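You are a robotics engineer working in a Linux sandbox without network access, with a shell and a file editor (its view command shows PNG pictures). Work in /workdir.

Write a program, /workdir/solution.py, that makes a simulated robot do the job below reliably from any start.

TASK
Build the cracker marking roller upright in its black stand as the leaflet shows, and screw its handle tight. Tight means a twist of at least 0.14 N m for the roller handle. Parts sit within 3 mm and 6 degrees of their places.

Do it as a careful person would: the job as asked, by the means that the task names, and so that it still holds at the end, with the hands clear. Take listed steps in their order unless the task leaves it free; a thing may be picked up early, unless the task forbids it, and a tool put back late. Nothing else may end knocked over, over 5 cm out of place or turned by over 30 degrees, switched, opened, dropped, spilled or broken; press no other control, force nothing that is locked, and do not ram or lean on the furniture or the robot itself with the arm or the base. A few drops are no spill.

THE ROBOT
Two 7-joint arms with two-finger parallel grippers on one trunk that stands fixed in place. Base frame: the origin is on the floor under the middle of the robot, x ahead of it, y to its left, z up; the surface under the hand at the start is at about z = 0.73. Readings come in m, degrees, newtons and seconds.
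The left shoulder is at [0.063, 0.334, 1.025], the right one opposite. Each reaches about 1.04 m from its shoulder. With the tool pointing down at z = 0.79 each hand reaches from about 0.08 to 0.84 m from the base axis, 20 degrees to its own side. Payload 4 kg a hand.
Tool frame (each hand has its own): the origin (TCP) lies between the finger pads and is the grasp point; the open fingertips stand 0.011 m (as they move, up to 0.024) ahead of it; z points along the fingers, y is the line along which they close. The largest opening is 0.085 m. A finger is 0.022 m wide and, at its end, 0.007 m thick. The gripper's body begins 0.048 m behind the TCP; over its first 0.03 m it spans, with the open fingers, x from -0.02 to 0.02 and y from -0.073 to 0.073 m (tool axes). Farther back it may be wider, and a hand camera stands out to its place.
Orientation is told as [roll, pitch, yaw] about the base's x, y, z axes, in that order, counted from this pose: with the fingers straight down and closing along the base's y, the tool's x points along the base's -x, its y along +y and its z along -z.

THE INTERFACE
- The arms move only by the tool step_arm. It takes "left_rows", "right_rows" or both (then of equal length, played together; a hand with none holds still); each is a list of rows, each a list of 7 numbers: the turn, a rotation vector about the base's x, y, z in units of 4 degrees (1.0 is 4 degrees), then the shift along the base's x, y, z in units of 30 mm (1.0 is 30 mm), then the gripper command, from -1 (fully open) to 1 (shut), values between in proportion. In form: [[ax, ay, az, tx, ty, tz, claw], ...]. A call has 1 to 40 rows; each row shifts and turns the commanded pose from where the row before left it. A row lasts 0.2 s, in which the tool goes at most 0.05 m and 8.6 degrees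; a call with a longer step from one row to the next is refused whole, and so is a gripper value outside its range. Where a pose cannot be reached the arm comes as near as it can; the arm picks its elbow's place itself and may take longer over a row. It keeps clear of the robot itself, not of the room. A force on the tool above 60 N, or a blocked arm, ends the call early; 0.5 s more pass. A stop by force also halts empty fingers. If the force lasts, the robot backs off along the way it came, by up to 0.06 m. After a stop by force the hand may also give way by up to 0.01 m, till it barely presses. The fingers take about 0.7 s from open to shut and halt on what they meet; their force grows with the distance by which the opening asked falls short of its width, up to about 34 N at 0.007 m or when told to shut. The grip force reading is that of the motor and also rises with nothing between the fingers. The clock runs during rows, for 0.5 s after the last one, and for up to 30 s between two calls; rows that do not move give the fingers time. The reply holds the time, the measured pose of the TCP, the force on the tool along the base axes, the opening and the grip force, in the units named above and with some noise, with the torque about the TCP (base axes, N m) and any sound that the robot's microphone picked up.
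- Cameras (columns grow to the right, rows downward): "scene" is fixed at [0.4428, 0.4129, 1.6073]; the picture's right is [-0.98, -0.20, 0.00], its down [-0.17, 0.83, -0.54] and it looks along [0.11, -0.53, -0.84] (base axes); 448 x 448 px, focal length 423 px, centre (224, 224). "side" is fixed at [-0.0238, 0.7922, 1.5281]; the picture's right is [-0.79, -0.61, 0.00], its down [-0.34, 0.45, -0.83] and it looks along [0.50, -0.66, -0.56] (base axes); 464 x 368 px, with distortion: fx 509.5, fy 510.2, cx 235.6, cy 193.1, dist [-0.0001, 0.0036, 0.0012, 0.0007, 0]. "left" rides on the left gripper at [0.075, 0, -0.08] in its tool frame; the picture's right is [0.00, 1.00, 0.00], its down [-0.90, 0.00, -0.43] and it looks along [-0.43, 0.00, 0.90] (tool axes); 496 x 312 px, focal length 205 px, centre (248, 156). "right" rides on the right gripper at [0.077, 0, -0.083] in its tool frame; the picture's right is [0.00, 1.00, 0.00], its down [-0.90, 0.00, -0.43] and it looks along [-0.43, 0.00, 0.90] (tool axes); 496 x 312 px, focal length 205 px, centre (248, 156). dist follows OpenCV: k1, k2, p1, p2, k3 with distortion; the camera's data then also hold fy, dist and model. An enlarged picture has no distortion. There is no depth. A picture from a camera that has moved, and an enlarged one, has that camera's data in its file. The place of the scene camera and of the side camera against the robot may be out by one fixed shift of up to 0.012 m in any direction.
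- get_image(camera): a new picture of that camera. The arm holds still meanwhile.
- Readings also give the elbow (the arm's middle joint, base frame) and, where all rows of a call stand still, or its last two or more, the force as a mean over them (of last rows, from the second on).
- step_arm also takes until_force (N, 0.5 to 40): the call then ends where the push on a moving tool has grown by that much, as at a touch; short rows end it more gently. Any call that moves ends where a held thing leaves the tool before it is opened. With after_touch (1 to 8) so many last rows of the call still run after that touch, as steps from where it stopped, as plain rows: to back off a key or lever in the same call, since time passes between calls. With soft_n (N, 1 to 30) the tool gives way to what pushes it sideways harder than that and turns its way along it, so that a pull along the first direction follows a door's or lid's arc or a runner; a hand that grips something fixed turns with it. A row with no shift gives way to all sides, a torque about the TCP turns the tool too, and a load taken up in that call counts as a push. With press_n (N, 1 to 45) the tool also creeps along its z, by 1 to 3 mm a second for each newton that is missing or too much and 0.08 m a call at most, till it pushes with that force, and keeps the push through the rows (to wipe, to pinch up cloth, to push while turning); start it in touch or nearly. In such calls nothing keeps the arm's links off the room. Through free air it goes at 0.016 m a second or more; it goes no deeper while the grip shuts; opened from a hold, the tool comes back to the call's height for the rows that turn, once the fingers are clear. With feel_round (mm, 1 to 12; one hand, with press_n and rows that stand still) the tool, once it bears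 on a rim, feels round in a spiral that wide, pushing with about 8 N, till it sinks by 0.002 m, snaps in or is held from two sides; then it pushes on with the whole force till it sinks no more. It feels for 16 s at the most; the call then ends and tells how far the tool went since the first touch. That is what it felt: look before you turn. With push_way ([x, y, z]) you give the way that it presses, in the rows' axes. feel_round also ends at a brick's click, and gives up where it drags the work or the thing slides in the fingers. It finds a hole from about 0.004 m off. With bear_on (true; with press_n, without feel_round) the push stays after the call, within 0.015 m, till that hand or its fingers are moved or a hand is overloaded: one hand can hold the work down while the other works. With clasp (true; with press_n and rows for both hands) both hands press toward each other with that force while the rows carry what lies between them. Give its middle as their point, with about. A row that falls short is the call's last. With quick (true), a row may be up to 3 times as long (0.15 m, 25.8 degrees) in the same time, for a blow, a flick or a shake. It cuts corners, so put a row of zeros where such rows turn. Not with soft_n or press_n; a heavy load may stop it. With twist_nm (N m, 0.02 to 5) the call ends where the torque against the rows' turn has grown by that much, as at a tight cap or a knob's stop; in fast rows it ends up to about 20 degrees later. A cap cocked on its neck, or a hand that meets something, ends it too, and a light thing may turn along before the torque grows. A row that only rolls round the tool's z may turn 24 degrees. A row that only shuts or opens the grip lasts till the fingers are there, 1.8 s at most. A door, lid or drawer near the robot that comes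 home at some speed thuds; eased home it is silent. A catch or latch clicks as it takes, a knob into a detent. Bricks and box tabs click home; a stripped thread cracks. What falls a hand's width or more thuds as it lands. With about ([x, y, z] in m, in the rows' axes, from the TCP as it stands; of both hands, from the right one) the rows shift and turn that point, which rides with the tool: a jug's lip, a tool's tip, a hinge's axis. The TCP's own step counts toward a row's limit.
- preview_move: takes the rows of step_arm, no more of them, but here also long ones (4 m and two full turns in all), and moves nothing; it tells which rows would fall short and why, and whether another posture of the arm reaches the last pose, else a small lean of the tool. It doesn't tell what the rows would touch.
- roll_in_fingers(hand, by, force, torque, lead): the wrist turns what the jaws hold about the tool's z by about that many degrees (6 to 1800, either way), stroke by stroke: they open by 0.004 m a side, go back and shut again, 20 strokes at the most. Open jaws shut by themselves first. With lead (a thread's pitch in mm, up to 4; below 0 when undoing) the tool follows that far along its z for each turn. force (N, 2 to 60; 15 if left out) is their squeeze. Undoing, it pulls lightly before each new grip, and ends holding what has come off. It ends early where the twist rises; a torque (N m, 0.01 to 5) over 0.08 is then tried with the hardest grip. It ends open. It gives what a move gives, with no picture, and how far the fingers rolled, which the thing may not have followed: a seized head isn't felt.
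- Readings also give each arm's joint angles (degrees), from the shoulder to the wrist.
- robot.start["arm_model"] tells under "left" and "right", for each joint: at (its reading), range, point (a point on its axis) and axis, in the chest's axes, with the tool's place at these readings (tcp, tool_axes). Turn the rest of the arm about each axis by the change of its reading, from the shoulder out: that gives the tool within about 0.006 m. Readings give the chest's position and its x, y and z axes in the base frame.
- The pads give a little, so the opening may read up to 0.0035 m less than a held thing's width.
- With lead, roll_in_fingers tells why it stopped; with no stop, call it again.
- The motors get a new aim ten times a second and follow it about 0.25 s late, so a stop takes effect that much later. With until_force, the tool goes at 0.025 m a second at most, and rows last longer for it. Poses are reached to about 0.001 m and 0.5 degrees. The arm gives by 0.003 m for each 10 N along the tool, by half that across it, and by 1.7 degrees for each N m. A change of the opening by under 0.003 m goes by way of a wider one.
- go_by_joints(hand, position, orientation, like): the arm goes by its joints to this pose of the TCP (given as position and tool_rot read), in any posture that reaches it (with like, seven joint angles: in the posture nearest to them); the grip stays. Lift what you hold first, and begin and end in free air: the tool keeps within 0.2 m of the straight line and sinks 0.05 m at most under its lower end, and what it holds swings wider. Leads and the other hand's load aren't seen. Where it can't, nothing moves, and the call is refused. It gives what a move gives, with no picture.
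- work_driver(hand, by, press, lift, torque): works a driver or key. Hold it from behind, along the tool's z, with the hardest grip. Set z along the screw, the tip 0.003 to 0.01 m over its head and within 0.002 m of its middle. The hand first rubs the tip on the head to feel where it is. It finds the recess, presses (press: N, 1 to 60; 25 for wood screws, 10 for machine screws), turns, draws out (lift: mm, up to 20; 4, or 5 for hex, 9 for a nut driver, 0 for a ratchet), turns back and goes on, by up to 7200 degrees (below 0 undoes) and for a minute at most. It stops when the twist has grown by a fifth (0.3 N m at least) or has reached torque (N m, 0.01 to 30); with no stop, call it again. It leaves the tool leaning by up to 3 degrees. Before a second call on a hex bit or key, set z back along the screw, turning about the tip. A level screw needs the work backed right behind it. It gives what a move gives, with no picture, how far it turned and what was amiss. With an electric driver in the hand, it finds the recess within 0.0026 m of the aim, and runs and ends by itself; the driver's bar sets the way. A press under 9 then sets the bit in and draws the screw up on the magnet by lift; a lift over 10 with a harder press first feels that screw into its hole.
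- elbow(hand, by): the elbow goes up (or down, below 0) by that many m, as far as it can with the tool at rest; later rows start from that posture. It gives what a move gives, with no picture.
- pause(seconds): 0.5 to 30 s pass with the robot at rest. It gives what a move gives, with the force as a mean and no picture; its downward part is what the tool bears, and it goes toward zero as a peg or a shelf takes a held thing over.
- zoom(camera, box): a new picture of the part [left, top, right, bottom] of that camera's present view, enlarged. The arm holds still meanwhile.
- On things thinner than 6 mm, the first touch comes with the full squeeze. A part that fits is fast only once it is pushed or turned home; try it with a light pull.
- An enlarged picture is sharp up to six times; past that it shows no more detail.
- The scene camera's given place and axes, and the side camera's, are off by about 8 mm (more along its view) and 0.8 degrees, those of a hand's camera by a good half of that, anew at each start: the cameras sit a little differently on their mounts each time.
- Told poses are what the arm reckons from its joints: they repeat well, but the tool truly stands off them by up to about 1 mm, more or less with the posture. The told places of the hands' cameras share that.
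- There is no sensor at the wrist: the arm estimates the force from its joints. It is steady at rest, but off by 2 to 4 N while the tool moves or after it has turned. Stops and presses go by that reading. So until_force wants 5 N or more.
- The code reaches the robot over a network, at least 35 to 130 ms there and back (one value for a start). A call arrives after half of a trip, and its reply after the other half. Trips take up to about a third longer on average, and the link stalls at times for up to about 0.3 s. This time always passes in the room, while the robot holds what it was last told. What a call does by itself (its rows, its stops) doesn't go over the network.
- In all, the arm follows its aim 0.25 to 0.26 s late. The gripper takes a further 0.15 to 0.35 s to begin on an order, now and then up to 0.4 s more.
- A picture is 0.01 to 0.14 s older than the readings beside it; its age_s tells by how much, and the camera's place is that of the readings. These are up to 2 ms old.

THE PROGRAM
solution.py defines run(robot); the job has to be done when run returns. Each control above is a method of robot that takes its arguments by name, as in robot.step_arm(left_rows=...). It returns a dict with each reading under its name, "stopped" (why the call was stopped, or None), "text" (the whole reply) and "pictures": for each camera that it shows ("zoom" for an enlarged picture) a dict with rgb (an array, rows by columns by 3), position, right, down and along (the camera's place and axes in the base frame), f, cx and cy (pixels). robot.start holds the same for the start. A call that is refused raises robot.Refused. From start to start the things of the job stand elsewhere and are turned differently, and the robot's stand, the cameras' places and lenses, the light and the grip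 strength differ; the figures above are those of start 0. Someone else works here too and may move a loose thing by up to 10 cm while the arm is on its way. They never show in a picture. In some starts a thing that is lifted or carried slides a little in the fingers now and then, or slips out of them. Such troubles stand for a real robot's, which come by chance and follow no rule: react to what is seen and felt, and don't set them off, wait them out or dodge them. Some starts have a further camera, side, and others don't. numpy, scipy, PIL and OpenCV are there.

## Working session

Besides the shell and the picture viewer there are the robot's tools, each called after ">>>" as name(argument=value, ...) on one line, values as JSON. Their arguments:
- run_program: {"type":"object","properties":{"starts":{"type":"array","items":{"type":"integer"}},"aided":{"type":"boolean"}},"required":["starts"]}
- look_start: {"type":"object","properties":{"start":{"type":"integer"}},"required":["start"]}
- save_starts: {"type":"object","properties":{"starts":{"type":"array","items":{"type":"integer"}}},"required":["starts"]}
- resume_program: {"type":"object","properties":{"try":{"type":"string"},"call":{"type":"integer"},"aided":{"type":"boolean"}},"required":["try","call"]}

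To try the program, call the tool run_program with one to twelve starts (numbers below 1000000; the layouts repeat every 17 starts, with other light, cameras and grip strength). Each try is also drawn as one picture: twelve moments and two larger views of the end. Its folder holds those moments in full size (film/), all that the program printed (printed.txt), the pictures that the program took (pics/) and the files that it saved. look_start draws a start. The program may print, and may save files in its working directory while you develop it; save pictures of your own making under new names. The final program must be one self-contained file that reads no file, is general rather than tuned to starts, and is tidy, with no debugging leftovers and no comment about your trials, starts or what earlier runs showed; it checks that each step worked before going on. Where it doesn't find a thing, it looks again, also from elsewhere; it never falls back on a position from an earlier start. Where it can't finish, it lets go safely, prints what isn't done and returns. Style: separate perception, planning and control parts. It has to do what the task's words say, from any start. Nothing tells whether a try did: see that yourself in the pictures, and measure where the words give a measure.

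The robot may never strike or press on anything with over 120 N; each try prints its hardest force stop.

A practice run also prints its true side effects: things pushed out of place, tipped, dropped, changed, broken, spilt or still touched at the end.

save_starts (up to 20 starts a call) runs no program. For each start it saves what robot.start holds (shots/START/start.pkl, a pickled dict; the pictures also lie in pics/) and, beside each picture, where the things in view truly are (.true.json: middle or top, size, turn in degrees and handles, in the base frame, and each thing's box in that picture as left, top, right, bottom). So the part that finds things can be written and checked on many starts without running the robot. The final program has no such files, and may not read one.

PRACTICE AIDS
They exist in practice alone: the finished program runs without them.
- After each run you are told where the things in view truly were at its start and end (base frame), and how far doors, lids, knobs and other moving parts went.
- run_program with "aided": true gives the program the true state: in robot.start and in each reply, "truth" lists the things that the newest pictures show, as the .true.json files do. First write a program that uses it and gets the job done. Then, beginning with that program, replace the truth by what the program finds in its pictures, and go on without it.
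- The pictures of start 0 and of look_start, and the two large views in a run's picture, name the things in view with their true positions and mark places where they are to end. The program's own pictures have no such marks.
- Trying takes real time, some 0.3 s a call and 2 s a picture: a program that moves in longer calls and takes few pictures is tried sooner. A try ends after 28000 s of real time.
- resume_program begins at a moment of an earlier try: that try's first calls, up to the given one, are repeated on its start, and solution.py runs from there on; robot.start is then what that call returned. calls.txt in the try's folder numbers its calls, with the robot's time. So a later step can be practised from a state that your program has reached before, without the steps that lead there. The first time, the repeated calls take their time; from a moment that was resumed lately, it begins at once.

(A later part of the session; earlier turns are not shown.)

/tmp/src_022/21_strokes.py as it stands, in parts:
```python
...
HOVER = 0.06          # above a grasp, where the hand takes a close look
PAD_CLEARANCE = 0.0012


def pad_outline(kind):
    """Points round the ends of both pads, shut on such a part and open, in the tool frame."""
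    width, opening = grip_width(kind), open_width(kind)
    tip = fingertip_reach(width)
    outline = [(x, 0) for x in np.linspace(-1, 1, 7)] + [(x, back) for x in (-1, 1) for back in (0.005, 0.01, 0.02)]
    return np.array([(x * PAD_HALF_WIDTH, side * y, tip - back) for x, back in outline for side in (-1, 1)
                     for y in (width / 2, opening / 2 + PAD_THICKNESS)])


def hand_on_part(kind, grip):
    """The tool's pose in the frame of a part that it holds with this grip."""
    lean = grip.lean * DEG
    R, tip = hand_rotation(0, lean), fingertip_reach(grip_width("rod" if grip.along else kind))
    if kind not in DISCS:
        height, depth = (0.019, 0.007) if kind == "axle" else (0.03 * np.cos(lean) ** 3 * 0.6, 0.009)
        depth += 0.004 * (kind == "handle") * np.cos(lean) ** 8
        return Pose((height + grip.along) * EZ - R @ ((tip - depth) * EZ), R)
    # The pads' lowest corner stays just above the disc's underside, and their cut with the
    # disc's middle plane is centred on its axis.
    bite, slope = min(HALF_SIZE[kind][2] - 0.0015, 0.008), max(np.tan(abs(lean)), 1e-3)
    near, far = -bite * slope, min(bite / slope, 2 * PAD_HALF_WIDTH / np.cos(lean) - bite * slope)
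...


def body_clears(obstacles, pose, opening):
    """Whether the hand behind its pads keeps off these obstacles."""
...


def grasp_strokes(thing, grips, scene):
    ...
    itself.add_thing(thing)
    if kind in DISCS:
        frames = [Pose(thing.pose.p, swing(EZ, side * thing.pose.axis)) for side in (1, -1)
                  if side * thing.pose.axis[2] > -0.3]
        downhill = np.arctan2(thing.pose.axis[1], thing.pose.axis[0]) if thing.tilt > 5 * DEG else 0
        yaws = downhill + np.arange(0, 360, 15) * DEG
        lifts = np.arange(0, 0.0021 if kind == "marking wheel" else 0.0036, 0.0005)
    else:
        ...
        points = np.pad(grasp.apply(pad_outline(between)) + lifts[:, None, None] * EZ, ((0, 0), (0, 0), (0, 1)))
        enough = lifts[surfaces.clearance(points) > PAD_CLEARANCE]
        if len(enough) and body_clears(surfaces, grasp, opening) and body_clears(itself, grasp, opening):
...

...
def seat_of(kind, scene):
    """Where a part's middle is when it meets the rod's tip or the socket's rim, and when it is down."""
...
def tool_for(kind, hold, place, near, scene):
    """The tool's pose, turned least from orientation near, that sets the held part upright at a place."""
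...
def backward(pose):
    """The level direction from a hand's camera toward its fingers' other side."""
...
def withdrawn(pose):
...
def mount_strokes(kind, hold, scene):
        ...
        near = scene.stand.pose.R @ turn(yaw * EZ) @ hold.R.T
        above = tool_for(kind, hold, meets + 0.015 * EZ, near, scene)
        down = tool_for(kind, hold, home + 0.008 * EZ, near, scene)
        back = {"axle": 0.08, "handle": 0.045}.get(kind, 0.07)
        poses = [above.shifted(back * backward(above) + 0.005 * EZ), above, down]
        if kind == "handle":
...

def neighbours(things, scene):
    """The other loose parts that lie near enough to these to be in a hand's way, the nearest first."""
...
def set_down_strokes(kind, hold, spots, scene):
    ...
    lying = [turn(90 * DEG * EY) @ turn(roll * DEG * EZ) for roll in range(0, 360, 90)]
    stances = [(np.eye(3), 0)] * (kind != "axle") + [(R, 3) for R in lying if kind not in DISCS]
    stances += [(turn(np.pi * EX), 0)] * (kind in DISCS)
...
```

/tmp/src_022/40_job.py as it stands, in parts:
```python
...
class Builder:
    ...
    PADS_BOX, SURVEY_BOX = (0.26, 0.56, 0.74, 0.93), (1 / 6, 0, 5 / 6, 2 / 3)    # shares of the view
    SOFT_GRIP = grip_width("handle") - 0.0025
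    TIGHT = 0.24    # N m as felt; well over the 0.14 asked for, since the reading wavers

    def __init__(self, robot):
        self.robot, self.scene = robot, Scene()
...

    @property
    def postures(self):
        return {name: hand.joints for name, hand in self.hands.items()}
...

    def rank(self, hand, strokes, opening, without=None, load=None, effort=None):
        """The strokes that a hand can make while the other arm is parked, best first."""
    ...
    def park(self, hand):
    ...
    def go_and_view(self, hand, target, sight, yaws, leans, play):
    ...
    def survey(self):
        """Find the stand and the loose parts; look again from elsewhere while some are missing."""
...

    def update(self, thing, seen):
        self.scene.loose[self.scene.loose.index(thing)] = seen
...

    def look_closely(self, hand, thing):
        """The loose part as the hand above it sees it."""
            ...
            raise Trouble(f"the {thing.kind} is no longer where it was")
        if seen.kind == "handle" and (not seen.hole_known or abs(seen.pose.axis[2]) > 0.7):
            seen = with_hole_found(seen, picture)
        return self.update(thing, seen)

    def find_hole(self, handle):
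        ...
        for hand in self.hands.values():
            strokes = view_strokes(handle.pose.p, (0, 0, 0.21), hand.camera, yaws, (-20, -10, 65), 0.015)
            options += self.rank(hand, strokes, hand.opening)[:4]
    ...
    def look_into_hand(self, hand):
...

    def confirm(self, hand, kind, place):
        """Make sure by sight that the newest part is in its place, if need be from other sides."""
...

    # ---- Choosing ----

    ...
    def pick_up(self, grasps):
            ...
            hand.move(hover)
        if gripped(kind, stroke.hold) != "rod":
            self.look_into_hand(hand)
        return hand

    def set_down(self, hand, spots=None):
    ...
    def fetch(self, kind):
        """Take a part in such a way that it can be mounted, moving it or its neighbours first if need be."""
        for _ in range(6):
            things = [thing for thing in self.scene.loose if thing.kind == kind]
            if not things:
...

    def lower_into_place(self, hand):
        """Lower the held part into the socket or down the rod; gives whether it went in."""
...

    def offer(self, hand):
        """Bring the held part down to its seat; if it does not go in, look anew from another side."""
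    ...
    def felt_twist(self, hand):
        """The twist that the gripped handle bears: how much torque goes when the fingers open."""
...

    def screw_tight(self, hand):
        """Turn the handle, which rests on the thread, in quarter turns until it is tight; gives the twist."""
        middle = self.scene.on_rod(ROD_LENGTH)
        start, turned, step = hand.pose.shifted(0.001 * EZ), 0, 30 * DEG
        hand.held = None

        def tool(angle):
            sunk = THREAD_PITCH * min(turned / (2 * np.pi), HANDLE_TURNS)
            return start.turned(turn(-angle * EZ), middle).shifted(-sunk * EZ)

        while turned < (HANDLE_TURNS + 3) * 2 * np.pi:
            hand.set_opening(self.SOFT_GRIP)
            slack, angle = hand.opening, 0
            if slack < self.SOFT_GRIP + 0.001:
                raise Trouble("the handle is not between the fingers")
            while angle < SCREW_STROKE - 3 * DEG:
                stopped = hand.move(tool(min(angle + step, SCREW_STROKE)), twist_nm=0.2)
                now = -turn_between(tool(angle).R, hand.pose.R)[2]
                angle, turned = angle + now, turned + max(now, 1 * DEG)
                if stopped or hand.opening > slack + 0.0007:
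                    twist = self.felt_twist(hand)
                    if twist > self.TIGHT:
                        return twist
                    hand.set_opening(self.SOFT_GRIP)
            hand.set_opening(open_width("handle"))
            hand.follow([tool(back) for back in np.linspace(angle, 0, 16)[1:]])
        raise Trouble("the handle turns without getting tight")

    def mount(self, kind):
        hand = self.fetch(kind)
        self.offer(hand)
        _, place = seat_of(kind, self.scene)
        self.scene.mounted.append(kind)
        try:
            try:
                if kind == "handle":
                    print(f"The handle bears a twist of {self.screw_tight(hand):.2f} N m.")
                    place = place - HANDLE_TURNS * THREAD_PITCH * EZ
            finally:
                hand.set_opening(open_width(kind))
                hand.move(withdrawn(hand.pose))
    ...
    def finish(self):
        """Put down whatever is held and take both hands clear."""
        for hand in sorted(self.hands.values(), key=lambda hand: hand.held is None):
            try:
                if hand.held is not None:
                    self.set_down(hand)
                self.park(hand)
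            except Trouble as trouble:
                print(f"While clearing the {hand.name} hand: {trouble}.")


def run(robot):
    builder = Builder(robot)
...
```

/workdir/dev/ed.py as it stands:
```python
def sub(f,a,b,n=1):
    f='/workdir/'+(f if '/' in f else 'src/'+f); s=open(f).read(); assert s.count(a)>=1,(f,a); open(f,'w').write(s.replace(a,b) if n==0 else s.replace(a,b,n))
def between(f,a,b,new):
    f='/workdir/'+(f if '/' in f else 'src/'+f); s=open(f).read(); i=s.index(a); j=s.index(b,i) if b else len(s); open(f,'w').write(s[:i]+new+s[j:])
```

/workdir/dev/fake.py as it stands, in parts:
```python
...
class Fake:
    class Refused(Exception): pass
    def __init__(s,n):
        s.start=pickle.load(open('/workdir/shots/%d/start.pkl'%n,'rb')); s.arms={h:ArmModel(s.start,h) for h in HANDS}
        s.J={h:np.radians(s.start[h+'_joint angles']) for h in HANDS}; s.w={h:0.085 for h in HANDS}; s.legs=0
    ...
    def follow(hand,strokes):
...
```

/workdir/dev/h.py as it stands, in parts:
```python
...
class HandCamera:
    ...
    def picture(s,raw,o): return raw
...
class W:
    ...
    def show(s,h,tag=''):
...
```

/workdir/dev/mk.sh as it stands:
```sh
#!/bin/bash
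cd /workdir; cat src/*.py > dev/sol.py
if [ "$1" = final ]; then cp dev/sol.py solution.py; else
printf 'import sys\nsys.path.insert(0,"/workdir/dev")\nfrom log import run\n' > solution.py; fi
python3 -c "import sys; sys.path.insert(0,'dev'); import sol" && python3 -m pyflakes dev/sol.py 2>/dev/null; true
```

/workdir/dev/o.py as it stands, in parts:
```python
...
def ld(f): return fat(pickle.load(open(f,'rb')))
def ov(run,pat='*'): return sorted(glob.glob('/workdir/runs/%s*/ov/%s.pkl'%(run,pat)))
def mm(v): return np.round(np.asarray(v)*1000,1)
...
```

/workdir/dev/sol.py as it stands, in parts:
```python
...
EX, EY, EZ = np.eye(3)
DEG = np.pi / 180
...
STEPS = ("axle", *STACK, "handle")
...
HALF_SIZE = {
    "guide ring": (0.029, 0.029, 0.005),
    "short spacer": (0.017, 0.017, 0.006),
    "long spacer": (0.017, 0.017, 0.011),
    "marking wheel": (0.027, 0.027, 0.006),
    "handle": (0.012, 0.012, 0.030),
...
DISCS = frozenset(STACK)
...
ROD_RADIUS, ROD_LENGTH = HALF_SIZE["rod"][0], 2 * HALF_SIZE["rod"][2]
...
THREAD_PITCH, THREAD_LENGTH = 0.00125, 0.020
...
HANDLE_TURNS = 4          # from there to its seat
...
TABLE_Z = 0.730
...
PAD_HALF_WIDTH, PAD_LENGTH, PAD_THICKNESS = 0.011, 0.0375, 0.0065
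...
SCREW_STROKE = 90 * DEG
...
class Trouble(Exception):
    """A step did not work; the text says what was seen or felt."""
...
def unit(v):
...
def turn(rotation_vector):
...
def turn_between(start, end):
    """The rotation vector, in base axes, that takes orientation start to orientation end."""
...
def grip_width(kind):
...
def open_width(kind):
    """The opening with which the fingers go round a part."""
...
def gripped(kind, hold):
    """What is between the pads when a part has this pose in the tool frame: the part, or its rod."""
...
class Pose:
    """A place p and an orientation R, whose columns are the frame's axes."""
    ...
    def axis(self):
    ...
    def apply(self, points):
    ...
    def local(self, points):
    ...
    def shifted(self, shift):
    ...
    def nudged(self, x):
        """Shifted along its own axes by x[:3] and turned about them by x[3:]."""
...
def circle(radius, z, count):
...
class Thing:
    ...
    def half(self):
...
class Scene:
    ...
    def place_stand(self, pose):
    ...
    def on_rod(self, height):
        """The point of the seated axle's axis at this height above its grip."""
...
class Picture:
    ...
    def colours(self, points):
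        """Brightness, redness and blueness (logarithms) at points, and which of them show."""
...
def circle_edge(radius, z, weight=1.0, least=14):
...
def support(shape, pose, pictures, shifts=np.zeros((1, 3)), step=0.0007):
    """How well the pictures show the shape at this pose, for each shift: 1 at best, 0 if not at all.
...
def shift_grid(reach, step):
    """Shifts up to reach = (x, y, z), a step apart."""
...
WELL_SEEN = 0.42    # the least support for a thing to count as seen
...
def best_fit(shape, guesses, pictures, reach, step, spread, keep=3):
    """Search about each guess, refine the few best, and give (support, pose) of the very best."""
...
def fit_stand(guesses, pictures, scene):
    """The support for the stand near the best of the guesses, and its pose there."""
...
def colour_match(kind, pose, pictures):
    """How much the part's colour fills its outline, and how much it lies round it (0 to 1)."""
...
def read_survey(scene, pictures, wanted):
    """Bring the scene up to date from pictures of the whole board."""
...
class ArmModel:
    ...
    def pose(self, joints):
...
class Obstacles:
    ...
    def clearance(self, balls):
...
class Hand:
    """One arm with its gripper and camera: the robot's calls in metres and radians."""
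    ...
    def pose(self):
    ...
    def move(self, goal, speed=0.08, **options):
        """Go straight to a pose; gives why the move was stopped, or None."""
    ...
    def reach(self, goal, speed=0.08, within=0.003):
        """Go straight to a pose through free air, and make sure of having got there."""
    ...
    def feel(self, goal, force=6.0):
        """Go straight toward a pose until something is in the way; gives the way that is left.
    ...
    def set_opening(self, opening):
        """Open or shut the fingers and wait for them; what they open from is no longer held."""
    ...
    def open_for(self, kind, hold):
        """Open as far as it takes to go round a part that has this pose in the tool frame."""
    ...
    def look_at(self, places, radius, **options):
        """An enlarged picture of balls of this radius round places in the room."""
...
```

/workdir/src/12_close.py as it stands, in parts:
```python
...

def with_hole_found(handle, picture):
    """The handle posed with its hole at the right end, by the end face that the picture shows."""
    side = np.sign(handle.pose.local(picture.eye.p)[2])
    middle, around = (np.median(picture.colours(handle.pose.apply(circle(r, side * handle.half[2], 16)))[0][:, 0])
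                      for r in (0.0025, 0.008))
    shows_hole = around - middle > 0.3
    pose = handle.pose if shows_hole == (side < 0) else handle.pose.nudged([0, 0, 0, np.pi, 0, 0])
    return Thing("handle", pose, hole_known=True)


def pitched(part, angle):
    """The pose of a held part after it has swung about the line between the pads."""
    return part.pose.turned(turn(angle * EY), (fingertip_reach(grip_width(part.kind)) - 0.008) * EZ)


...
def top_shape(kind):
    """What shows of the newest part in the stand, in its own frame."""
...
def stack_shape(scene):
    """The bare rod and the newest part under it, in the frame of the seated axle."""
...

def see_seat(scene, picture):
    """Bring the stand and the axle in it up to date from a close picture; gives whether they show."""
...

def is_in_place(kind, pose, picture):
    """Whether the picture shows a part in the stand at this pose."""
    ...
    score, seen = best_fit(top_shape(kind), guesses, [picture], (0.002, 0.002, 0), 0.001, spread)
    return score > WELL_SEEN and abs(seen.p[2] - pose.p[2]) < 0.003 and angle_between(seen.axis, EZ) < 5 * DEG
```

```bash
cd /workdir && cat > /tmp/e.py <<'E'
exec(open('/workdir/dev/ed.py').read())
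# hole
between('12_close.py','def with_hole_found','def pitched','''def with_hole_found(handle, picture):
    """The handle posed with its hole at the right end, if the picture shows one of its end faces."""
    eye = handle.pose.local(picture.eye.p)
    side = np.sign(eye[2])
    end = side * handle.half[2]
    if side * unit(eye - end * EZ)[2] < 0.35 or not picture.colours(handle.pose.apply(end * EZ))[1]:
        return handle
    shifts = shift_grid((0.0015, 0.0015, 0), 0.0005) @ handle.pose.R.T
    mouth = support(lambda eye: circle_edge(0.005, end, least=32), handle.pose, [picture], shifts, 0.0005)
    is_right = (mouth.max() > 0.35) == (side < 0)
    return Thing("handle", handle.pose if is_right else handle.pose.nudged([0, 0, 0, np.pi, 0, 0]), True)


''')
sub('40_job.py','''        if seen.kind == "handle" and (not seen.hole_known or abs(seen.pose.axis[2]) > 0.7):
            seen = with_hole_found(seen, picture)
        return self.update(thing, seen)
''','''        if seen.kind == "handle":
            seen = with_hole_found(seen, picture)
        self.scene.loose[self.scene.loose.index(thing)] = seen
        return seen
''')
between('40_job.py','    def update(self, thing, seen)','    def look_closely','')
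sub('40_job.py','(-20, -10, 65), 0.015)','(-20, 65, -30, 75), 0.015)')
# seat
between('12_close.py','def see_seat','def is_in_place','''def fit_stack(scene, picture):
    """The support for the axle in the stand, and its pose; it has some play in the socket."""
    spread = 0.001, 0.001, 0.0003, 0.5 * DEG, 0.5 * DEG, 2 * DEG * (len(scene.mounted) == 1)
    guesses = [scene.axle.nudged([0, 0, 0, x * DEG, y * DEG, 0]) for x, y in product((-1, 0, 1), repeat=2)]
    return best_fit(stack_shape(scene), guesses, [picture], (0.003, 0.003, 0), 0.001, spread)


def see_seat(scene, picture):
    """Bring the stand and the axle in it up to date from a close picture; gives whether they show."""
    score, stand = fit_stand([scene.stand.pose], [picture], scene)
    anew = copy(scene)
    if score > WELL_SEEN:
        anew.place_stand(stand)
    if not scene.mounted:
        scene.place_stand(anew.stand.pose)
        return score > WELL_SEEN
    (score, axle), (old_score, old_axle) = fit_stack(anew, picture), fit_stack(scene, picture)
    if score > max(0.35, old_score - 0.05):
        scene.stand, scene.axle = anew.stand, axle
    elif old_score > 0.35:
        scene.axle = old_axle
    return max(score, old_score) > 0.35


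''')
# grasps
sub('21_strokes.py','PAD_CLEARANCE = 0.0012\n','ABOVE_SEAT = 0.03     # above the rod\'s tip or the socket, where it looks at what it holds\n')
between('21_strokes.py',"    # The pads' lowest corner stays",'def body_clears','''    # The pads' lowest corner stays just above the disc's underside, and the disc's axis runs
    # well within both of the edges that meet there.
    bite, side = min(HALF_SIZE[kind][2] - pad_clearance(kind), 0.008), 1 if lean >= 0 else -1
    corner = np.array([side * (bite + 0.004) * np.tan(np.pi / 4 - abs(lean)), 0, -bite])
    return Pose(corner - R @ (-side * PAD_HALF_WIDTH, 0, tip), R)


''')
sub('21_strokes.py','def pad_outline(kind):','''def pad_clearance(kind):
    """How far the shut pads keep off what a part lies on; a wheel's thin rim needs all their length."""
    return 0.0 if kind == "marking wheel" else 0.0015


def pad_outline(kind):''')
sub('21_strokes.py','surfaces.clearance(points) > PAD_CLEARANCE]','surfaces.clearance(points) > pad_clearance(kind) - 0.0003]')
sub('21_strokes.py','lifts = np.arange(0, 0.0021 if kind == "marking wheel" else 0.0036, 0.0005)','lifts = np.arange(0, 0.0026 if kind == "marking wheel" else 0.0036, 0.0005)')
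sub('21_strokes.py','above = tool_for(kind, hold, meets + 0.015 * EZ, near, scene)','above = tool_for(kind, hold, meets + ABOVE_SEAT * EZ, near, scene)')
sub('21_strokes.py','above.shifted(back * backward(above) + 0.005 * EZ)','above.shifted(back * backward(above) - 0.01 * EZ)')
sub('21_strokes.py','[(R, 3) for R in lying if kind not in DISCS]','[(R, 8) for R in lying if kind not in DISCS]')
sub('21_strokes.py','def neighbours(things, scene):','''def probing_shifts(kind):
    """Where to try a part against its seat: at the aim itself, then in a ring round it."""
    return np.vstack([np.zeros(3), circle(0.0016 if kind == "handle" else 0.003, 0, 6)])


def neighbours(things, scene):''')
# job
sub('40_job.py','''        if gripped(kind, stroke.hold) != "rod":
            self.look_into_hand(hand)
''','''        if kind in DISCS:
            self.look_into_hand(hand)
''')
sub('40_job.py','for _ in range(6):\n            things =','for _ in range(8):\n            things =')
between('40_job.py','    SOFT_GRIP =','\n    def __init__','''    SOFT_GRIP = grip_width("handle") - 0.0025
    FORCED_APART = grip_width("handle") + 0.0024    # which takes a twist of about 0.4 N m
    TIGHT = 0.22    # N m as felt; well over the 0.14 asked for, since the reading wavers
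''')
between('40_job.py','    def lower_into_place','    def offer','''    def gauge(self, hand, level_with_tip):
        """Touch the rod's tip beside the handle's hole, to learn how far the handle hangs out of the fingers."""
        aside = level_with_tip.shifted(0.008 * level_with_tip.R[:, 1])
        hand.reach(aside.shifted(ABOVE_SEAT * EZ))
        is_felt = hand.feel(aside.shifted(-0.01 * EZ)) > 0.003
        early = hand.pose.p[2] - aside.p[2]
        hand.reach(aside.shifted((max(early, 0) + 0.01) * EZ))
        if not is_felt:
            raise Trouble("the rod's tip is not to be felt under the handle")
        hand.held = replace(hand.held, pose=hand.held.pose.shifted(-early * hand.pose.R[2]))

    def lower_into_place(self, hand):
        """Lower the held part into the socket or down the rod; gives whether it went in."""
        kind, scene = hand.held.kind, self.scene
        meets, home = seat_of(kind, scene)

        def tool(place):
            return tool_for(kind, hand.held.pose, place, hand.pose.R, scene)

        hand.reach(tool(meets + ABOVE_SEAT * EZ))
        self.look_into_hand(hand)
        if kind == "handle":
            self.gauge(hand, tool(meets))
        hand.reach(tool(meets + 0.012 * EZ))
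        # How far beyond its seat a part is aimed, and between which heights above it it may stop.
        beyond, low, high = {"axle": (0.002, -1, 0.007), "handle": (0.007, -0.004, 0.005)}.get(kind, (-0.001, -1, 0.007))
        for shift in probing_shifts(kind):
            above = tool(meets + shift + 0.005 * EZ)
            hand.reach(above, 0.03, within=0.0004)
            try:
                height = hand.feel(tool(home + shift / 2 - beyond * EZ)) - beyond
            except Trouble:
                if hand.held is not None:
                    raise
                return True
            if low < height < high:
                return True
            hand.reach(above, 0.04)
            if height < meets[2] - home[2] - 0.006:
                break
        hand.reach(tool(meets + ABOVE_SEAT * EZ))
        return False

''')
between('40_job.py','    def screw_tight','def run(robot)','''    def screw_tight(self, hand):
        """Turn the handle, which rests on the thread, in quarter turns until it is tight; gives the twist.

        The fingers hold softly, so that the square handle forces them apart once it is seated.
        """
        middle, to_seat = self.scene.on_rod(ROD_LENGTH), HANDLE_TURNS * 2 * np.pi
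        start, turned = hand.pose.shifted(0.001 * EZ), 0
        hand.held = None

        def tool(angle):
            sunk = THREAD_PITCH * min(turned, to_seat) / (2 * np.pi)
            return start.turned(turn(-angle * EZ), middle).shifted(-sunk * EZ)

        while turned < 1.5 * to_seat:
            hand.set_opening(self.SOFT_GRIP)
            if hand.opening < self.SOFT_GRIP + 0.001:
                raise Trouble("the handle is not between the fingers")
            angle = 0
            while angle < SCREW_STROKE - 2 * DEG:
                step = np.clip(to_seat - 30 * DEG - turned, 4 * DEG, 45 * DEG)
                hand.move(tool(min(angle + step, SCREW_STROKE)), twist_nm=0.45)
                gained = -turn_between(tool(angle).R, hand.pose.R)[2]
                angle, turned = angle + gained, turned + max(gained, 1 * DEG)
                if hand.opening > self.FORCED_APART:
                    twist = self.felt_twist(hand)
                    if twist > self.TIGHT:
                        return twist
                    hand.set_opening(self.SOFT_GRIP)
                if turned > 1.5 * to_seat:
                    break
            hand.set_opening(open_width("handle"))
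            hand.follow([tool(back) for back in np.linspace(angle, 0, 16)[1:]])
        raise Trouble("the handle turns without getting tight")

    # ---- The steps ----

    def is_on_already(self, kind):
        """Whether a part that does not lie about is to be seen in its place."""
        lying = sum(thing.kind == kind for thing in self.scene.loose)
        if kind == "handle" or lying == STEPS[len(self.scene.mounted):].count(kind):
            return False
        _, place = seat_of(kind, self.scene)
        hand = self.hands["left" if place[1] > 0 else "right"]
        return self.shows_in_place(hand, kind, place, from_here=False)

    def mount(self, kind):
        _, place = seat_of(kind, self.scene)
        if self.is_on_already(kind):
            self.scene.mounted.append(kind)
            return
        hand = self.fetch(kind)
        self.offer(hand)
        _, place = seat_of(kind, self.scene)
        self.scene.mounted.append(kind)
        try:
            try:
                if kind == "handle":
                    print(f"The handle bears a twist of {self.screw_tight(hand):.2f} N m.")
                    place = place - HANDLE_TURNS * THREAD_PITCH * EZ
            finally:
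                hand.set_opening(open_width(kind))
                hand.move(withdrawn(hand.pose))
            if not self.shows_in_place(hand, kind, place):
                raise Trouble(f"the {kind} is not to be seen in its place")
        except Trouble:
            self.scene.mounted.pop()
            raise

    def put_away(self):
        """Set down whatever is held: on a free spot, or if there is no way to one, under the hand."""
        for hand in self.hands.values():
            for _ in range(2):
                try:
                    if hand.held is not None:
                        self.set_down(hand)
                except Trouble as trouble:
                    print(f"While setting down: {trouble}.")
            if hand.held is not None:
                hand.feel(hand.pose.shifted((TABLE_Z - hand.pose.p[2]) * EZ))
                hand.open_for(hand.held.kind, hand.held.pose)
                hand.move(withdrawn(hand.pose))

    def build(self):
        """Mount the parts in their order; after a trouble, look over everything and try again."""
        attempts, is_current = 0, False
        while len(self.scene.mounted) < len(STEPS) and attempts < self.ATTEMPTS:
            kind = STEPS[len(self.scene.mounted)]
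            try:
                if not is_current:
                    self.put_away()
                    self.survey()
                self.mount(kind)
                attempts, is_current = 0, True
                print(f"Step {len(self.scene.mounted)}: the {kind} is in place.")
            except Trouble as trouble:
                attempts, is_current = attempts + 1, False
                print(f"With the {kind}: {trouble}.")

    def finish(self):
        """Put down whatever is held and take both hands clear."""
        try:
            self.put_away()
            for hand in self.hands.values():
                self.park(hand)
        except Trouble as trouble:
            print(f"While clearing the hands: {trouble}.")


''')
sub('40_job.py','''        _, place = seat_of(kind, self.scene)
        if self.is_on_already(kind):''','''        if self.is_on_already(kind):''')
between('40_job.py','    def confirm(','    # ---- Choosing','''    def shows_in_place(self, hand, kind, place, from_here=True):
        """Whether a part is to be seen in its place in the stand, if need be from other sides."""
        for yaws in (None, (180, 150, 210, 120, 240), (90, 270, 60, 300, 135, 225))[not from_here:]:
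            if yaws is not None:
                self.go_and_view(hand, place, (0, 0, 0.26), yaws, (55, -5), 0.02)
            if is_in_place(kind, Pose(place, self.scene.axle.R), hand.look_at(place, 0.05)):
                return True
        return False

''')
between('40_job.py','    @property\n    def holder','    def rank(self','')
E
python3 /tmp/e.py; dev/mk.sh; cat dev/fake.py
```

```text
"""planning-only dry run on the true layouts: python3 dev/fake.py seed layouts..."""
exec(open('/workdir/dev/o.py').read())
NAME={'roller stand':'stand','roller axle':'axle','roller handle':'handle','grey prep board':'board'}
def truth(s):
    out={}
    for n in (s,s+17,s+34):
      for f in glob.glob('/workdir/shots/%d/pics/*.true.json'%n):
        for t in json.load(open(f))['things']:
            if 'size' in t and (n==s or t['name']=='leaflet'): out[(t['name'],tuple(t['centre']))]=dict(t,kind=NAME.get(t['name'],t['name']))
    return list(out.values())
def fill(scene,s,rng):
    T=truth(s); g=lambda k:[t for t in T if t['kind']==k]
    scene.board=Thing('board',upright(g('board')[0]['centre']))
    t=g('stand')[0]; scene.place_stand(upright(t['centre'],t['yaw']*DEG))
    if g('leaflet'):
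        t=g('leaflet')[0]; scene.leaflet=upright([*t['centre'][:2],TABLE_Z],(t['yaw']+90)*DEG).nudged([-0.0965,0,0,0,0,0])
    else: scene.leaflet=upright([scene.board.pose.p[0]+0.26,scene.board.pose.p[1],TABLE_Z],0)
    for t in T:
        k=t['kind']; p=np.array(t['centre'])
        if k=='axle': pose=Pose(p+(0,0.07,0),turn(90*DEG*EX))
        elif k=='handle': pose=upright(p,t['yaw']*DEG) if t['tilt']<45 else Pose(p,turn(-10*DEG*EZ)@turn(90*DEG*EY))
        elif k in DISCS:
            l=scene.board.pose.local(p)[:2]; a=np.argmax(np.abs(l)-scene.board.half[:2]); d=np.eye(3)[a]*np.sign(l[a])
            pose=Pose(p,turn(np.cross(EZ,d)*t['tilt']*DEG))
        else: continue
        scene.loose.append(Thing(k,scene.settled(k,pose),True))
    if rng is not None:
        for t in scene.loose:
            if rng.random()<0.4:
                for _ in range(50):
                    a=rng.uniform(0,7); p=t.pose.p+rng.uniform(0.03,0.1)*np.array([np.cos(a),np.sin(a),0])
                    R=np.eye(3) if t.kind in DISCS else turn(rng.normal()*0.3*EZ)@t.pose.R
                    q=scene.settled(t.kind,Pose(p,R)); z=scene.surface_z(q.apply(hull_points(t.kind)))
                    if np.ptp(z)==0 and p[0]>scene.board.pose.p[0]-0.17 and table_obstacles(scene,t).clearance(thing_balls(t.kind,q))>0.002: t.pose=q; break
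class Fake:
    class Refused(Exception): pass
    def __init__(s,n):
        s.start=pickle.load(open('/workdir/shots/%d/start.pkl'%n,'rb')); s.arms={h:ArmModel(s.start,h) for h in HANDS}
        s.J={h:np.radians(s.start[h+'_joint angles']) for h in HANDS}; s.w={h:0.085 for h in HANDS}; s.legs=0
    def reply(s):
        r={'stopped':None}
        for h in HANDS:
            p=s.arms[h].pose(s.J[h]); r.update({h+'_position':p.p,h+'_tool_rot':Rotation.from_matrix(p.R@FINGERS_DOWN).as_euler('xyz',degrees=True),h+'_joint angles':np.degrees(s.J[h]),h+'_width':s.w[h]})
        return r
    def go_by_joints(s,hand,like,**k):
        s.J[hand]=np.radians(like); s.legs+=1; return s.reply()
    def step_arm(s,**k):
        for h in HANDS:
            if h+'_rows' in k:
                p=s.arms[h].pose(s.J[h])
                for r in k[h+'_rows']:
                    p=Pose(p.p+0.03*np.array(r[3:6]),turn(4*DEG*np.array(r[:3]))@p.R); s.J[h]=s.arms[h].solve(p.p[None],p.R[None],s.J[h][None],4)[0][0]
                    if r[6]<1: s.w[h]=(1-r[6])/2*0.085
        return s.reply()
def dry(n,seed):
    rob=Fake(n); b=Builder(rob); out=[]; fill(b.scene,n,np.random.default_rng(seed*100+n) if seed else None)
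    n0=len(b.scene.loose)
    b.survey=lambda:[b.park(h) for h in b.hands.values()]; b.look_closely=lambda h,t:t; b.look_into_hand=lambda h:None; b.look_at_seat=lambda h:True; b.confirm=lambda *a:None; b.screw_tight=lambda h:0.3
    for h in b.hands.values():
        def grip(part,h=h):
            rob.w[h.name]=grip_width(gripped(part.kind,part.pose)); Hand.grip(h,part)
        h.grip=grip
    fr=b.follow_route
    def follow(hand,strokes):
        l=rob.legs; s=fr(hand,strokes)
        if s.grip: out.append('%s%d%s'%(hand.name[0],s.grip.lean,'+%d'%(s.grip.along*1000) if s.grip.along else ''))
        elif s.hold: out[-1]+=':%d'%(rob.legs-l)
        return s
    b.follow_route=follow
    sd=b.set_down
    def setd(hand,spots=None):
        k=hand.held.kind; sd(hand,spots); out[-1]+='(SET %s)'%k[:7]
    b.set_down=setd
    sol.print=lambda s:out.append('!!'+s) if not s.startswith(('Step','The handle')) else None
    t=time.time(); b.ATTEMPTS=2; b.build(); b.finish()
    print(n,seed,n0,'OK' if len(b.scene.mounted)==11 else 'FAIL',' '.join(out),'%.0fs'%(time.time()-t),flush=True)
    return b
if __name__=='__main__':
    for n in sys.argv[2:]: dry(int(n),int(sys.argv[1]))
```

```bash
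cd /workdir && cat > /tmp/e.py <<'E'
exec(open('/workdir/dev/ed.py').read())
between('40_job.py','    def put_away(self)','    def build(self)','''    def put_away(self, hand):
        """Set down whatever the hand holds: on a free spot, or if there is no way to one, right below."""
        for _ in range(2):
            try:
                if hand.held is not None:
                    self.set_down(hand)
            except Trouble as trouble:
                print(f"While setting a part down: {trouble}.")
        if hand.held is not None:
            hand.feel(hand.pose.shifted((TABLE_Z - hand.pose.p[2]) * EZ))
            hand.open_for(hand.held.kind, hand.held.pose)
            hand.move(withdrawn(hand.pose))

''')
sub('40_job.py','''                    self.put_away()
                    self.survey()''','''                    for hand in self.hands.values():
                        self.put_away(hand)
                    self.survey()''')
between('40_job.py','''        try:
            self.put_away()''','\n\ndef run(robot)','''        for hand in sorted(self.hands.values(), key=lambda hand: hand.held is None):
            try:
                self.put_away(hand)
                self.park(hand)
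            except Trouble as trouble:
                print(f"While clearing the {hand.name} hand: {trouble}.")
''')
sub('dev/fake.py','b.confirm=lambda *a:None;','b.shows_in_place=lambda *a,**k:not k; b.gauge=lambda *a:None;')
sub('dev/fake.py','        h.grip=grip\n','        h.grip=grip; h.feel=lambda goal,h=h:Hand.feel(h,goal)+(0.007 if h.held and h.held.kind=="handle" else 0)\n')
E
python3 /tmp/e.py; dev/mk.sh; export OMP_NUM_THREADS=1 OPENBLAS_NUM_THREADS=1; (python3 dev/fake.py 0 0 1 2 3 4 5 6 7 > /tmp/f0.txt 2>&1 &) ; python3 dev/fake.py 0 8 9 10 11 12 13 14 15 16 > /tmp/f1.txt 2>&1; cat /tmp/f0.txt /tmp/f1.txt | cut -c1-330
```

```text
0 0 11 OK l62:2 l56:1 r30:1 r30:1 l30:1 l30:2 r30:1 r10:1 r10:1 r10:1 r105:2(SET handle) r45:1(SET handle) r15:2 86s
1 0 11 OK l70:2 r56:1 r30:1 r30:1 r30:1 r30:1 r20:2 r20:2 r10:1 r30:2 r15:2 53s
2 0 11 OK r-90+60:2(SET axle) l70:4 l56:1 l30:1 l30:1 r30:1 r30:1 r20:1 r10:1 r42:1 r10:1 r0:1 67s
3 0 11 OK r70:4 l56:1 l30:1 l30:1 l30:1 r30:2 l30:1 r20:1 r10:1 r30:1 r15:2 53s
4 0 11 OK l70:2 l56:1 r30:2 r30:1 r30:3 l30:1 r42:3 r10:1 r10:2 r20:1 l15:1 62s
5 0 11 OK r70:4 r56:2 r30:1 r30:1 r30:1 r30:1 l30:1 l30:1 r42:1 r20:1 l30:1 52s
6 0 11 OK l70:2 l56:1 l30:1 l30:1 l30:1 l30:1 r30:2 l30:1 l20:1 r10:1 r0:2 61s
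8 0 11 OK l70:4 l56:1 r30:1 r30:2 l30:1 l30:2 l20:1 r20:1 r42:1 r20:1 r30:2 45s
9 0 11 OK l70:3 l56:1 l30:1 l30:1 l30:1 l30:1 l30:1 r10:1 r30:2 r10:1 r0:1 52s
10 0 11 OK l90+110:2(SET axle) l70:4 l56:1 l30:1 l30:1 l30:1 r30:1 r20:2 l20:2 r10:1 r20:2 l0:1 65s
11 0 11 OK l70:4 r56:1 r30:2 r30:2 l30:1 l30:1 l20:1 r10:1 r30:1 l20:2 r15:1 52s
12 0 11 OK l70:2 l56:1 r30:1 l30:1 l30:1 l30:1 l20:2 r50:2 r10:2 r10:2 r0:2 56s
13 0 11 OK l70:2 l56:1 l30:1 l30:1 l30:1 r30:1 r30:1 r10:1 r10:1 r20:1 r0:2 62s
14 0 11 OK l70:4 l56:1 l30:2 l30:1 l30:1 l30:2 r20:1 r10:2 r10:2 r20:1 l30:1 65s
15 0 11 OK r70:2 l56:1 l30:1 r30:1 r30:1 r30:1 r20:1 r42:1 r20:1 r20:2 r30:1 47s
16 0 11 OK r78:2 l56:1 r30:1 r30:1 r30:1 r30:1 l20:1 r10:1 r10:2 r30:2 r0:1 56s
```

```bash
cd /workdir && cat /tmp/f0.txt | tail -1 | cut -c1-250; cat > /tmp/r1.py <<'E'
exec(open('dev/o.py').read())
import re
mode=sys.argv[1]
for s in (0,7,19,10,22,1,3,8,11,14,15,16):
    F=[f for f in ov('022_start%d'%s) if '/022_start%d/'%s in f]
    if mode=='survey':
        f=[f for f in F if 'read_survey' in f][0]; scene,pics,wanted=ld(f); read_survey(scene,pics,wanted)
        L=open(os.path.dirname(f)+'/../log.txt').read().split('read_survey')[1].split('\n')[1:12]
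        old={l[6:].split('[')[0].strip():np.array(l.split('[')[1].split(']')[0].split(),float) for l in L if l.startswith('#    ')}
        print(s,len(scene.loose),[(t.kind,mm(t.pose.p-old[t.kind]).tolist(),round(np.degrees(t.tilt))) for t in scene.loose if t.kind not in DISCS],flush=True)
    else:
        o=[];pos=[];neg=[];k=0
        for f in F:
            if 'see_seat' in f:
                scene,pic=ld(f); r=see_seat(scene,pic)
                if not r: o.append(f[-16:-13])
            if 'is_in_place' in f:
                kind,pose,pic=ld(f); pos.append(int(is_in_place(kind,pose,pic)))
                if pos[-1] and k<9:
                    nk=STEPS[k+1]; neg.append(int(is_in_place(nk,pose.shifted((HALF_SIZE[kind][2]+HALF_SIZE[nk][2])*EZ),pic)))
                k+=pos[-1]
        print(s,'seat fails',o,'pos',''.join(map(str,pos)),'neg',''.join(map(str,neg)),flush=True)
E
export OMP_NUM_THREADS=1 OPENBLAS_NUM_THREADS=1; (python3 /tmp/r1.py survey > /tmp/f0.txt 2>&1 &); python3 /tmp/r1.py seat; sleep 100; cat /tmp/f0.txt
```

```text
7 0 11 OK l70:4 r56:1 r30:1 r30:1 r30:1 r30:1 r30:1 r10:1 r30:1 r10:1 l105:1(SET handle) l45:1(SET handle) r15:2 73s
0 seat fails [] pos 11111111111 neg 000000000
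7 seat fails [] pos 11111111111 neg 001000000
19 seat fails [] pos 11111111111 neg 000000000
10 seat fails [] pos 11111111111 neg 000000000
22 seat fails [] pos 11111111111 neg 000000000
1 seat fails [] pos 11111111111 neg 000000000
3 seat fails [] pos 11111111111 neg 001000000
8 seat fails [] pos 11111111111 neg 001000000
11 seat fails [] pos 11111111111 neg 000000000
14 seat fails ['058'] pos 1111111111 neg 001000000
15 seat fails [] pos 11111111111 neg 001000000
16 seat fails [] pos 11111111111 neg 001000000
0 11 [('axle', [-0.0, -0.4, 0.0], 90), ('handle', [0.6, 0.0, 0.0], 90)]
7 11 [('axle', [-0.2, 0.1, 0.0], 90), ('handle', [0.8, 0.2, 0.0], 90)]
19 11 [('axle', [0.0, -0.2, 0.0], 90), ('handle', [0.4, -0.2, 0.0], 0)]
10 11 [('axle', [-0.0, -0.2, 0.0], 90), ('handle', [0.1, -0.2, 0.0], 0)]
22 11 [('axle', [-0.0, -0.2, 0.0], 90), ('handle', [0.2, -0.2, 0.0], 0)]
1 11 [('axle', [-0.1, -0.1, 0.0], 90), ('handle', [-0.2, -0.2, 0.0], 0)]
```

```bash
cd /workdir && cat > /tmp/r2.py <<'E'
exec(open('dev/o.py').read())
for s in (0,7,19,10,22,1,3,8,11,14,15,16):
    F=[f for f in ov('022_start%d'%s,'*is_in_place') if '/022_start%d/'%s in f]; pos=[];neg=[]
    for k,f in enumerate(F):
        kind,pose,pic=ld(f); pos.append('%.2f'%colour_match(kind,pose,[pic])[0])
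        if k<9:
            nk=STEPS[k+1]; neg.append('%.2f'%colour_match(nk,pose.shifted((HALF_SIZE[kind][2]+HALF_SIZE[nk][2])*EZ),[pic])[0])
    print(s,' '.join(pos).replace('0.','.'),'| neg',' '.join(neg).replace('0.','.'))
E
python3 /tmp/r2.py; cat /tmp/f0.txt | tail -6
```

```text
0 .23 .94 .15 .87 .34 .93 .46 .53 .38 .69 .63 | neg .00 .00 .15 .00 .38 .00 .30 .05 .00
7 .24 .86 .42 .62 .43 .74 .54 .44 .53 .52 .38 | neg .00 .00 .12 .00 .36 .01 .19 .05 .00
19 .16 .89 .23 .67 .22 .73 .23 .55 .24 .45 .29 | neg .00 .00 .10 .00 .35 .00 .35 .02 .00
10 .20 .90 .26 .82 .42 .82 .45 .75 .58 .75 .22 | neg .00 .00 .07 .00 .41 .00 .30 .01 .00
22 .20 .89 .14 .80 .30 .82 .31 .90 .73 .76 .88 | neg .00 .00 .07 .00 .31 .00 .29 .00 .01
1 .20 .91 .23 .90 .37 .92 .58 .50 .65 .48 .47 | neg .00 .00 .15 .00 .38 .00 .25 .04 .00
3 .23 .90 .27 .84 .42 .85 .39 .74 .45 .64 .61 | neg .00 .00 .07 .00 .27 .00 .29 .01 .00
8 .25 .89 .27 .85 .57 .70 .61 .54 .43 .66 .50 | neg .00 .00 .08 .00 .29 .00 .24 .03 .00
11 .18 .81 .18 .84 .47 .89 .57 .47 .27 .72 .52 | neg .00 .00 .05 .00 .33 .00 .25 .04 .00
14 .19 .92 .32 .68 .57 .80 .64 .50 .60 .77 | neg .00 .00 .06 .00 .17 .00 .20 .03 .00
15 .22 .89 .25 .83 .32 .72 .57 .94 .34 .57 .71 | neg .00 .00 .12 .00 .36 .00 .25 .00 .00
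16 .18 .76 .28 .89 .48 .94 .50 .44 .45 .80 .34 | neg .00 .00 .02 .00 .34 .00 .27 .04 .00
7 11 [('axle', [-0.2, 0.1, 0.0], 90), ('handle', [0.8, 0.2, 0.0], 90)]
19 11 [('axle', [0.0, -0.2, 0.0], 90), ('handle', [0.4, -0.2, 0.0], 0)]
10 11 [('axle', [-0.0, -0.2, 0.0], 90), ('handle', [0.1, -0.2, 0.0], 0)]
22 11 [('axle', [-0.0, -0.2, 0.0], 90), ('handle', [0.2, -0.2, 0.0], 0)]
1 11 [('axle', [-0.1, -0.1, 0.0], 90), ('handle', [-0.2, -0.2, 0.0], 0)]
3 11 [('axle', [-0.1, -0.0, 0.0], 90), ('handle', [-0.6, -1.2, 0.0], 0)]
```

```bash
cd /workdir && cat > /tmp/r2.py <<'E'
exec(open('dev/o.py').read())
def sc(kind,pose,picture):
    spread = 0.001, 0.001, 0.001, 1 * DEG, 1 * DEG, 0 if kind in DISCS else 3 * DEG
    turns = range(0, 90, 6) if kind == "handle" else (0,)
    guesses = [pose.nudged([0, 0, 0, 0, 0, yaw * DEG]) for yaw in turns]
    score, seen = best_fit(top_shape(kind), guesses, [picture], (0.002, 0.002, 0), 0.001, spread)
    return '%2.0f/%.1f'%(score*100,np.linalg.norm(seen.p-pose.p)*1000)
for s in (0,7,19,10,22,1,3,8,11,14,15,16):
    F=[f for f in ov('022_start%d'%s,'*is_in_place') if '/022_start%d/'%s in f]; pos=[];neg=[]
    for k,f in enumerate(F):
        kind,pose,pic=ld(f); pos.append(sc(kind,pose,pic))
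        if k<9:
            nk=STEPS[k+1]; neg.append(sc(nk,pose.shifted((HALF_SIZE[kind][2]+HALF_SIZE[nk][2])*EZ),pic))
    print(s,' '.join(pos),'| neg',' '.join(n for n in neg if int(n.split('/')[0])>30))
E
python3 /tmp/r2.py
```

```text
0 87/0.6 73/2.6 57/0.5 58/1.0 50/0.6 59/0.7 52/0.7 56/0.7 69/0.4 77/0.4 95/1.1 | neg 61/3.3 37/4.3
7 88/1.3 73/2.2 54/0.6 55/0.8 56/1.3 56/0.5 56/0.6 59/0.3 71/0.9 74/0.6 94/1.0 | neg 59/2.7
19 89/1.3 75/2.1 56/1.0 62/0.5 52/0.6 64/0.5 58/0.6 49/1.0 68/0.8 78/0.7 97/0.4 | neg 58/3.7
10 89/1.4 73/2.5 50/0.4 62/1.0 48/0.6 54/0.3 52/0.4 62/0.7 61/0.9 76/0.7 95/1.7 | neg 59/3.9 32/3.7
22 87/0.8 73/0.7 45/0.3 58/1.1 52/1.0 59/0.6 58/0.5 73/1.0 62/1.2 73/0.7 98/1.1 | neg 58/4.3 40/3.4 31/1.1
1 87/1.1 72/2.5 51/0.4 53/0.5 50/0.7 56/0.4 61/0.5 60/1.4 58/0.8 75/0.6 95/1.0 | neg 60/3.5
3 88/0.7 75/0.5 54/0.6 58/1.2 54/0.5 53/0.4 55/1.2 55/0.8 64/1.4 87/0.8 96/0.9 | neg 52/1.4 38/3.7
8 89/0.8 73/0.4 55/0.8 60/0.6 54/0.5 53/0.8 54/0.5 59/0.9 65/0.6 77/0.4 95/0.6 | neg 46/1.7
11 87/0.9 71/3.6 59/0.9 64/1.2 53/1.0 57/0.7 54/0.3 60/0.4 70/0.4 78/0.9 91/1.6 | neg 66/3.9 33/3.2
14 86/1.0 72/2.0 58/0.8 62/0.7 54/1.0 59/0.7 60/1.1 52/0.3 65/1.3 81/0.2 | neg 51/2.9
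15 90/1.0 74/2.8 55/0.4 60/0.8 50/0.3 51/0.5 58/0.4 56/0.6 68/0.5 80/0.6 99/1.1 | neg 46/1.3
16 86/1.3 74/2.0 55/0.5 59/0.4 55/0.3 64/0.5 64/0.5 59/0.1 57/0.5 87/0.2 95/0.5 | neg 54/3.0
```

```bash
cd /workdir && cat > /tmp/e.py <<'E'
exec(open('/workdir/dev/ed.py').read())
sub('12_close.py','''    return score > WELL_SEEN and abs(seen.p[2]''','''    if kind == "marking wheel" and colour_match(kind, seen, [picture])[0] < 0.25:
        return False    # a guide ring lower down can show the same outline
    return score > WELL_SEEN and abs(seen.p[2]''')
E
python3 /tmp/e.py; cat /tmp/f0.txt | tail -5; dev/mk.sh; rm -rf /tmp/src_025; cp -r src /tmp/src_025
```

```text
22 11 [('axle', [-0.0, -0.2, 0.0], 90), ('handle', [0.2, -0.2, 0.0], 0)]
1 11 [('axle', [-0.1, -0.1, 0.0], 90), ('handle', [-0.2, -0.2, 0.0], 0)]
3 11 [('axle', [-0.1, -0.0, 0.0], 90), ('handle', [-0.6, -1.2, 0.0], 0)]
8 11 [('axle', [-0.1, -0.4, 0.0], 90), ('handle', [-0.1, 0.1, 0.0], 0)]
11 11 [('axle', [0.0, 0.4, 0.0], 90), ('handle', [0.1, -0.0, 0.0], 0)]
```

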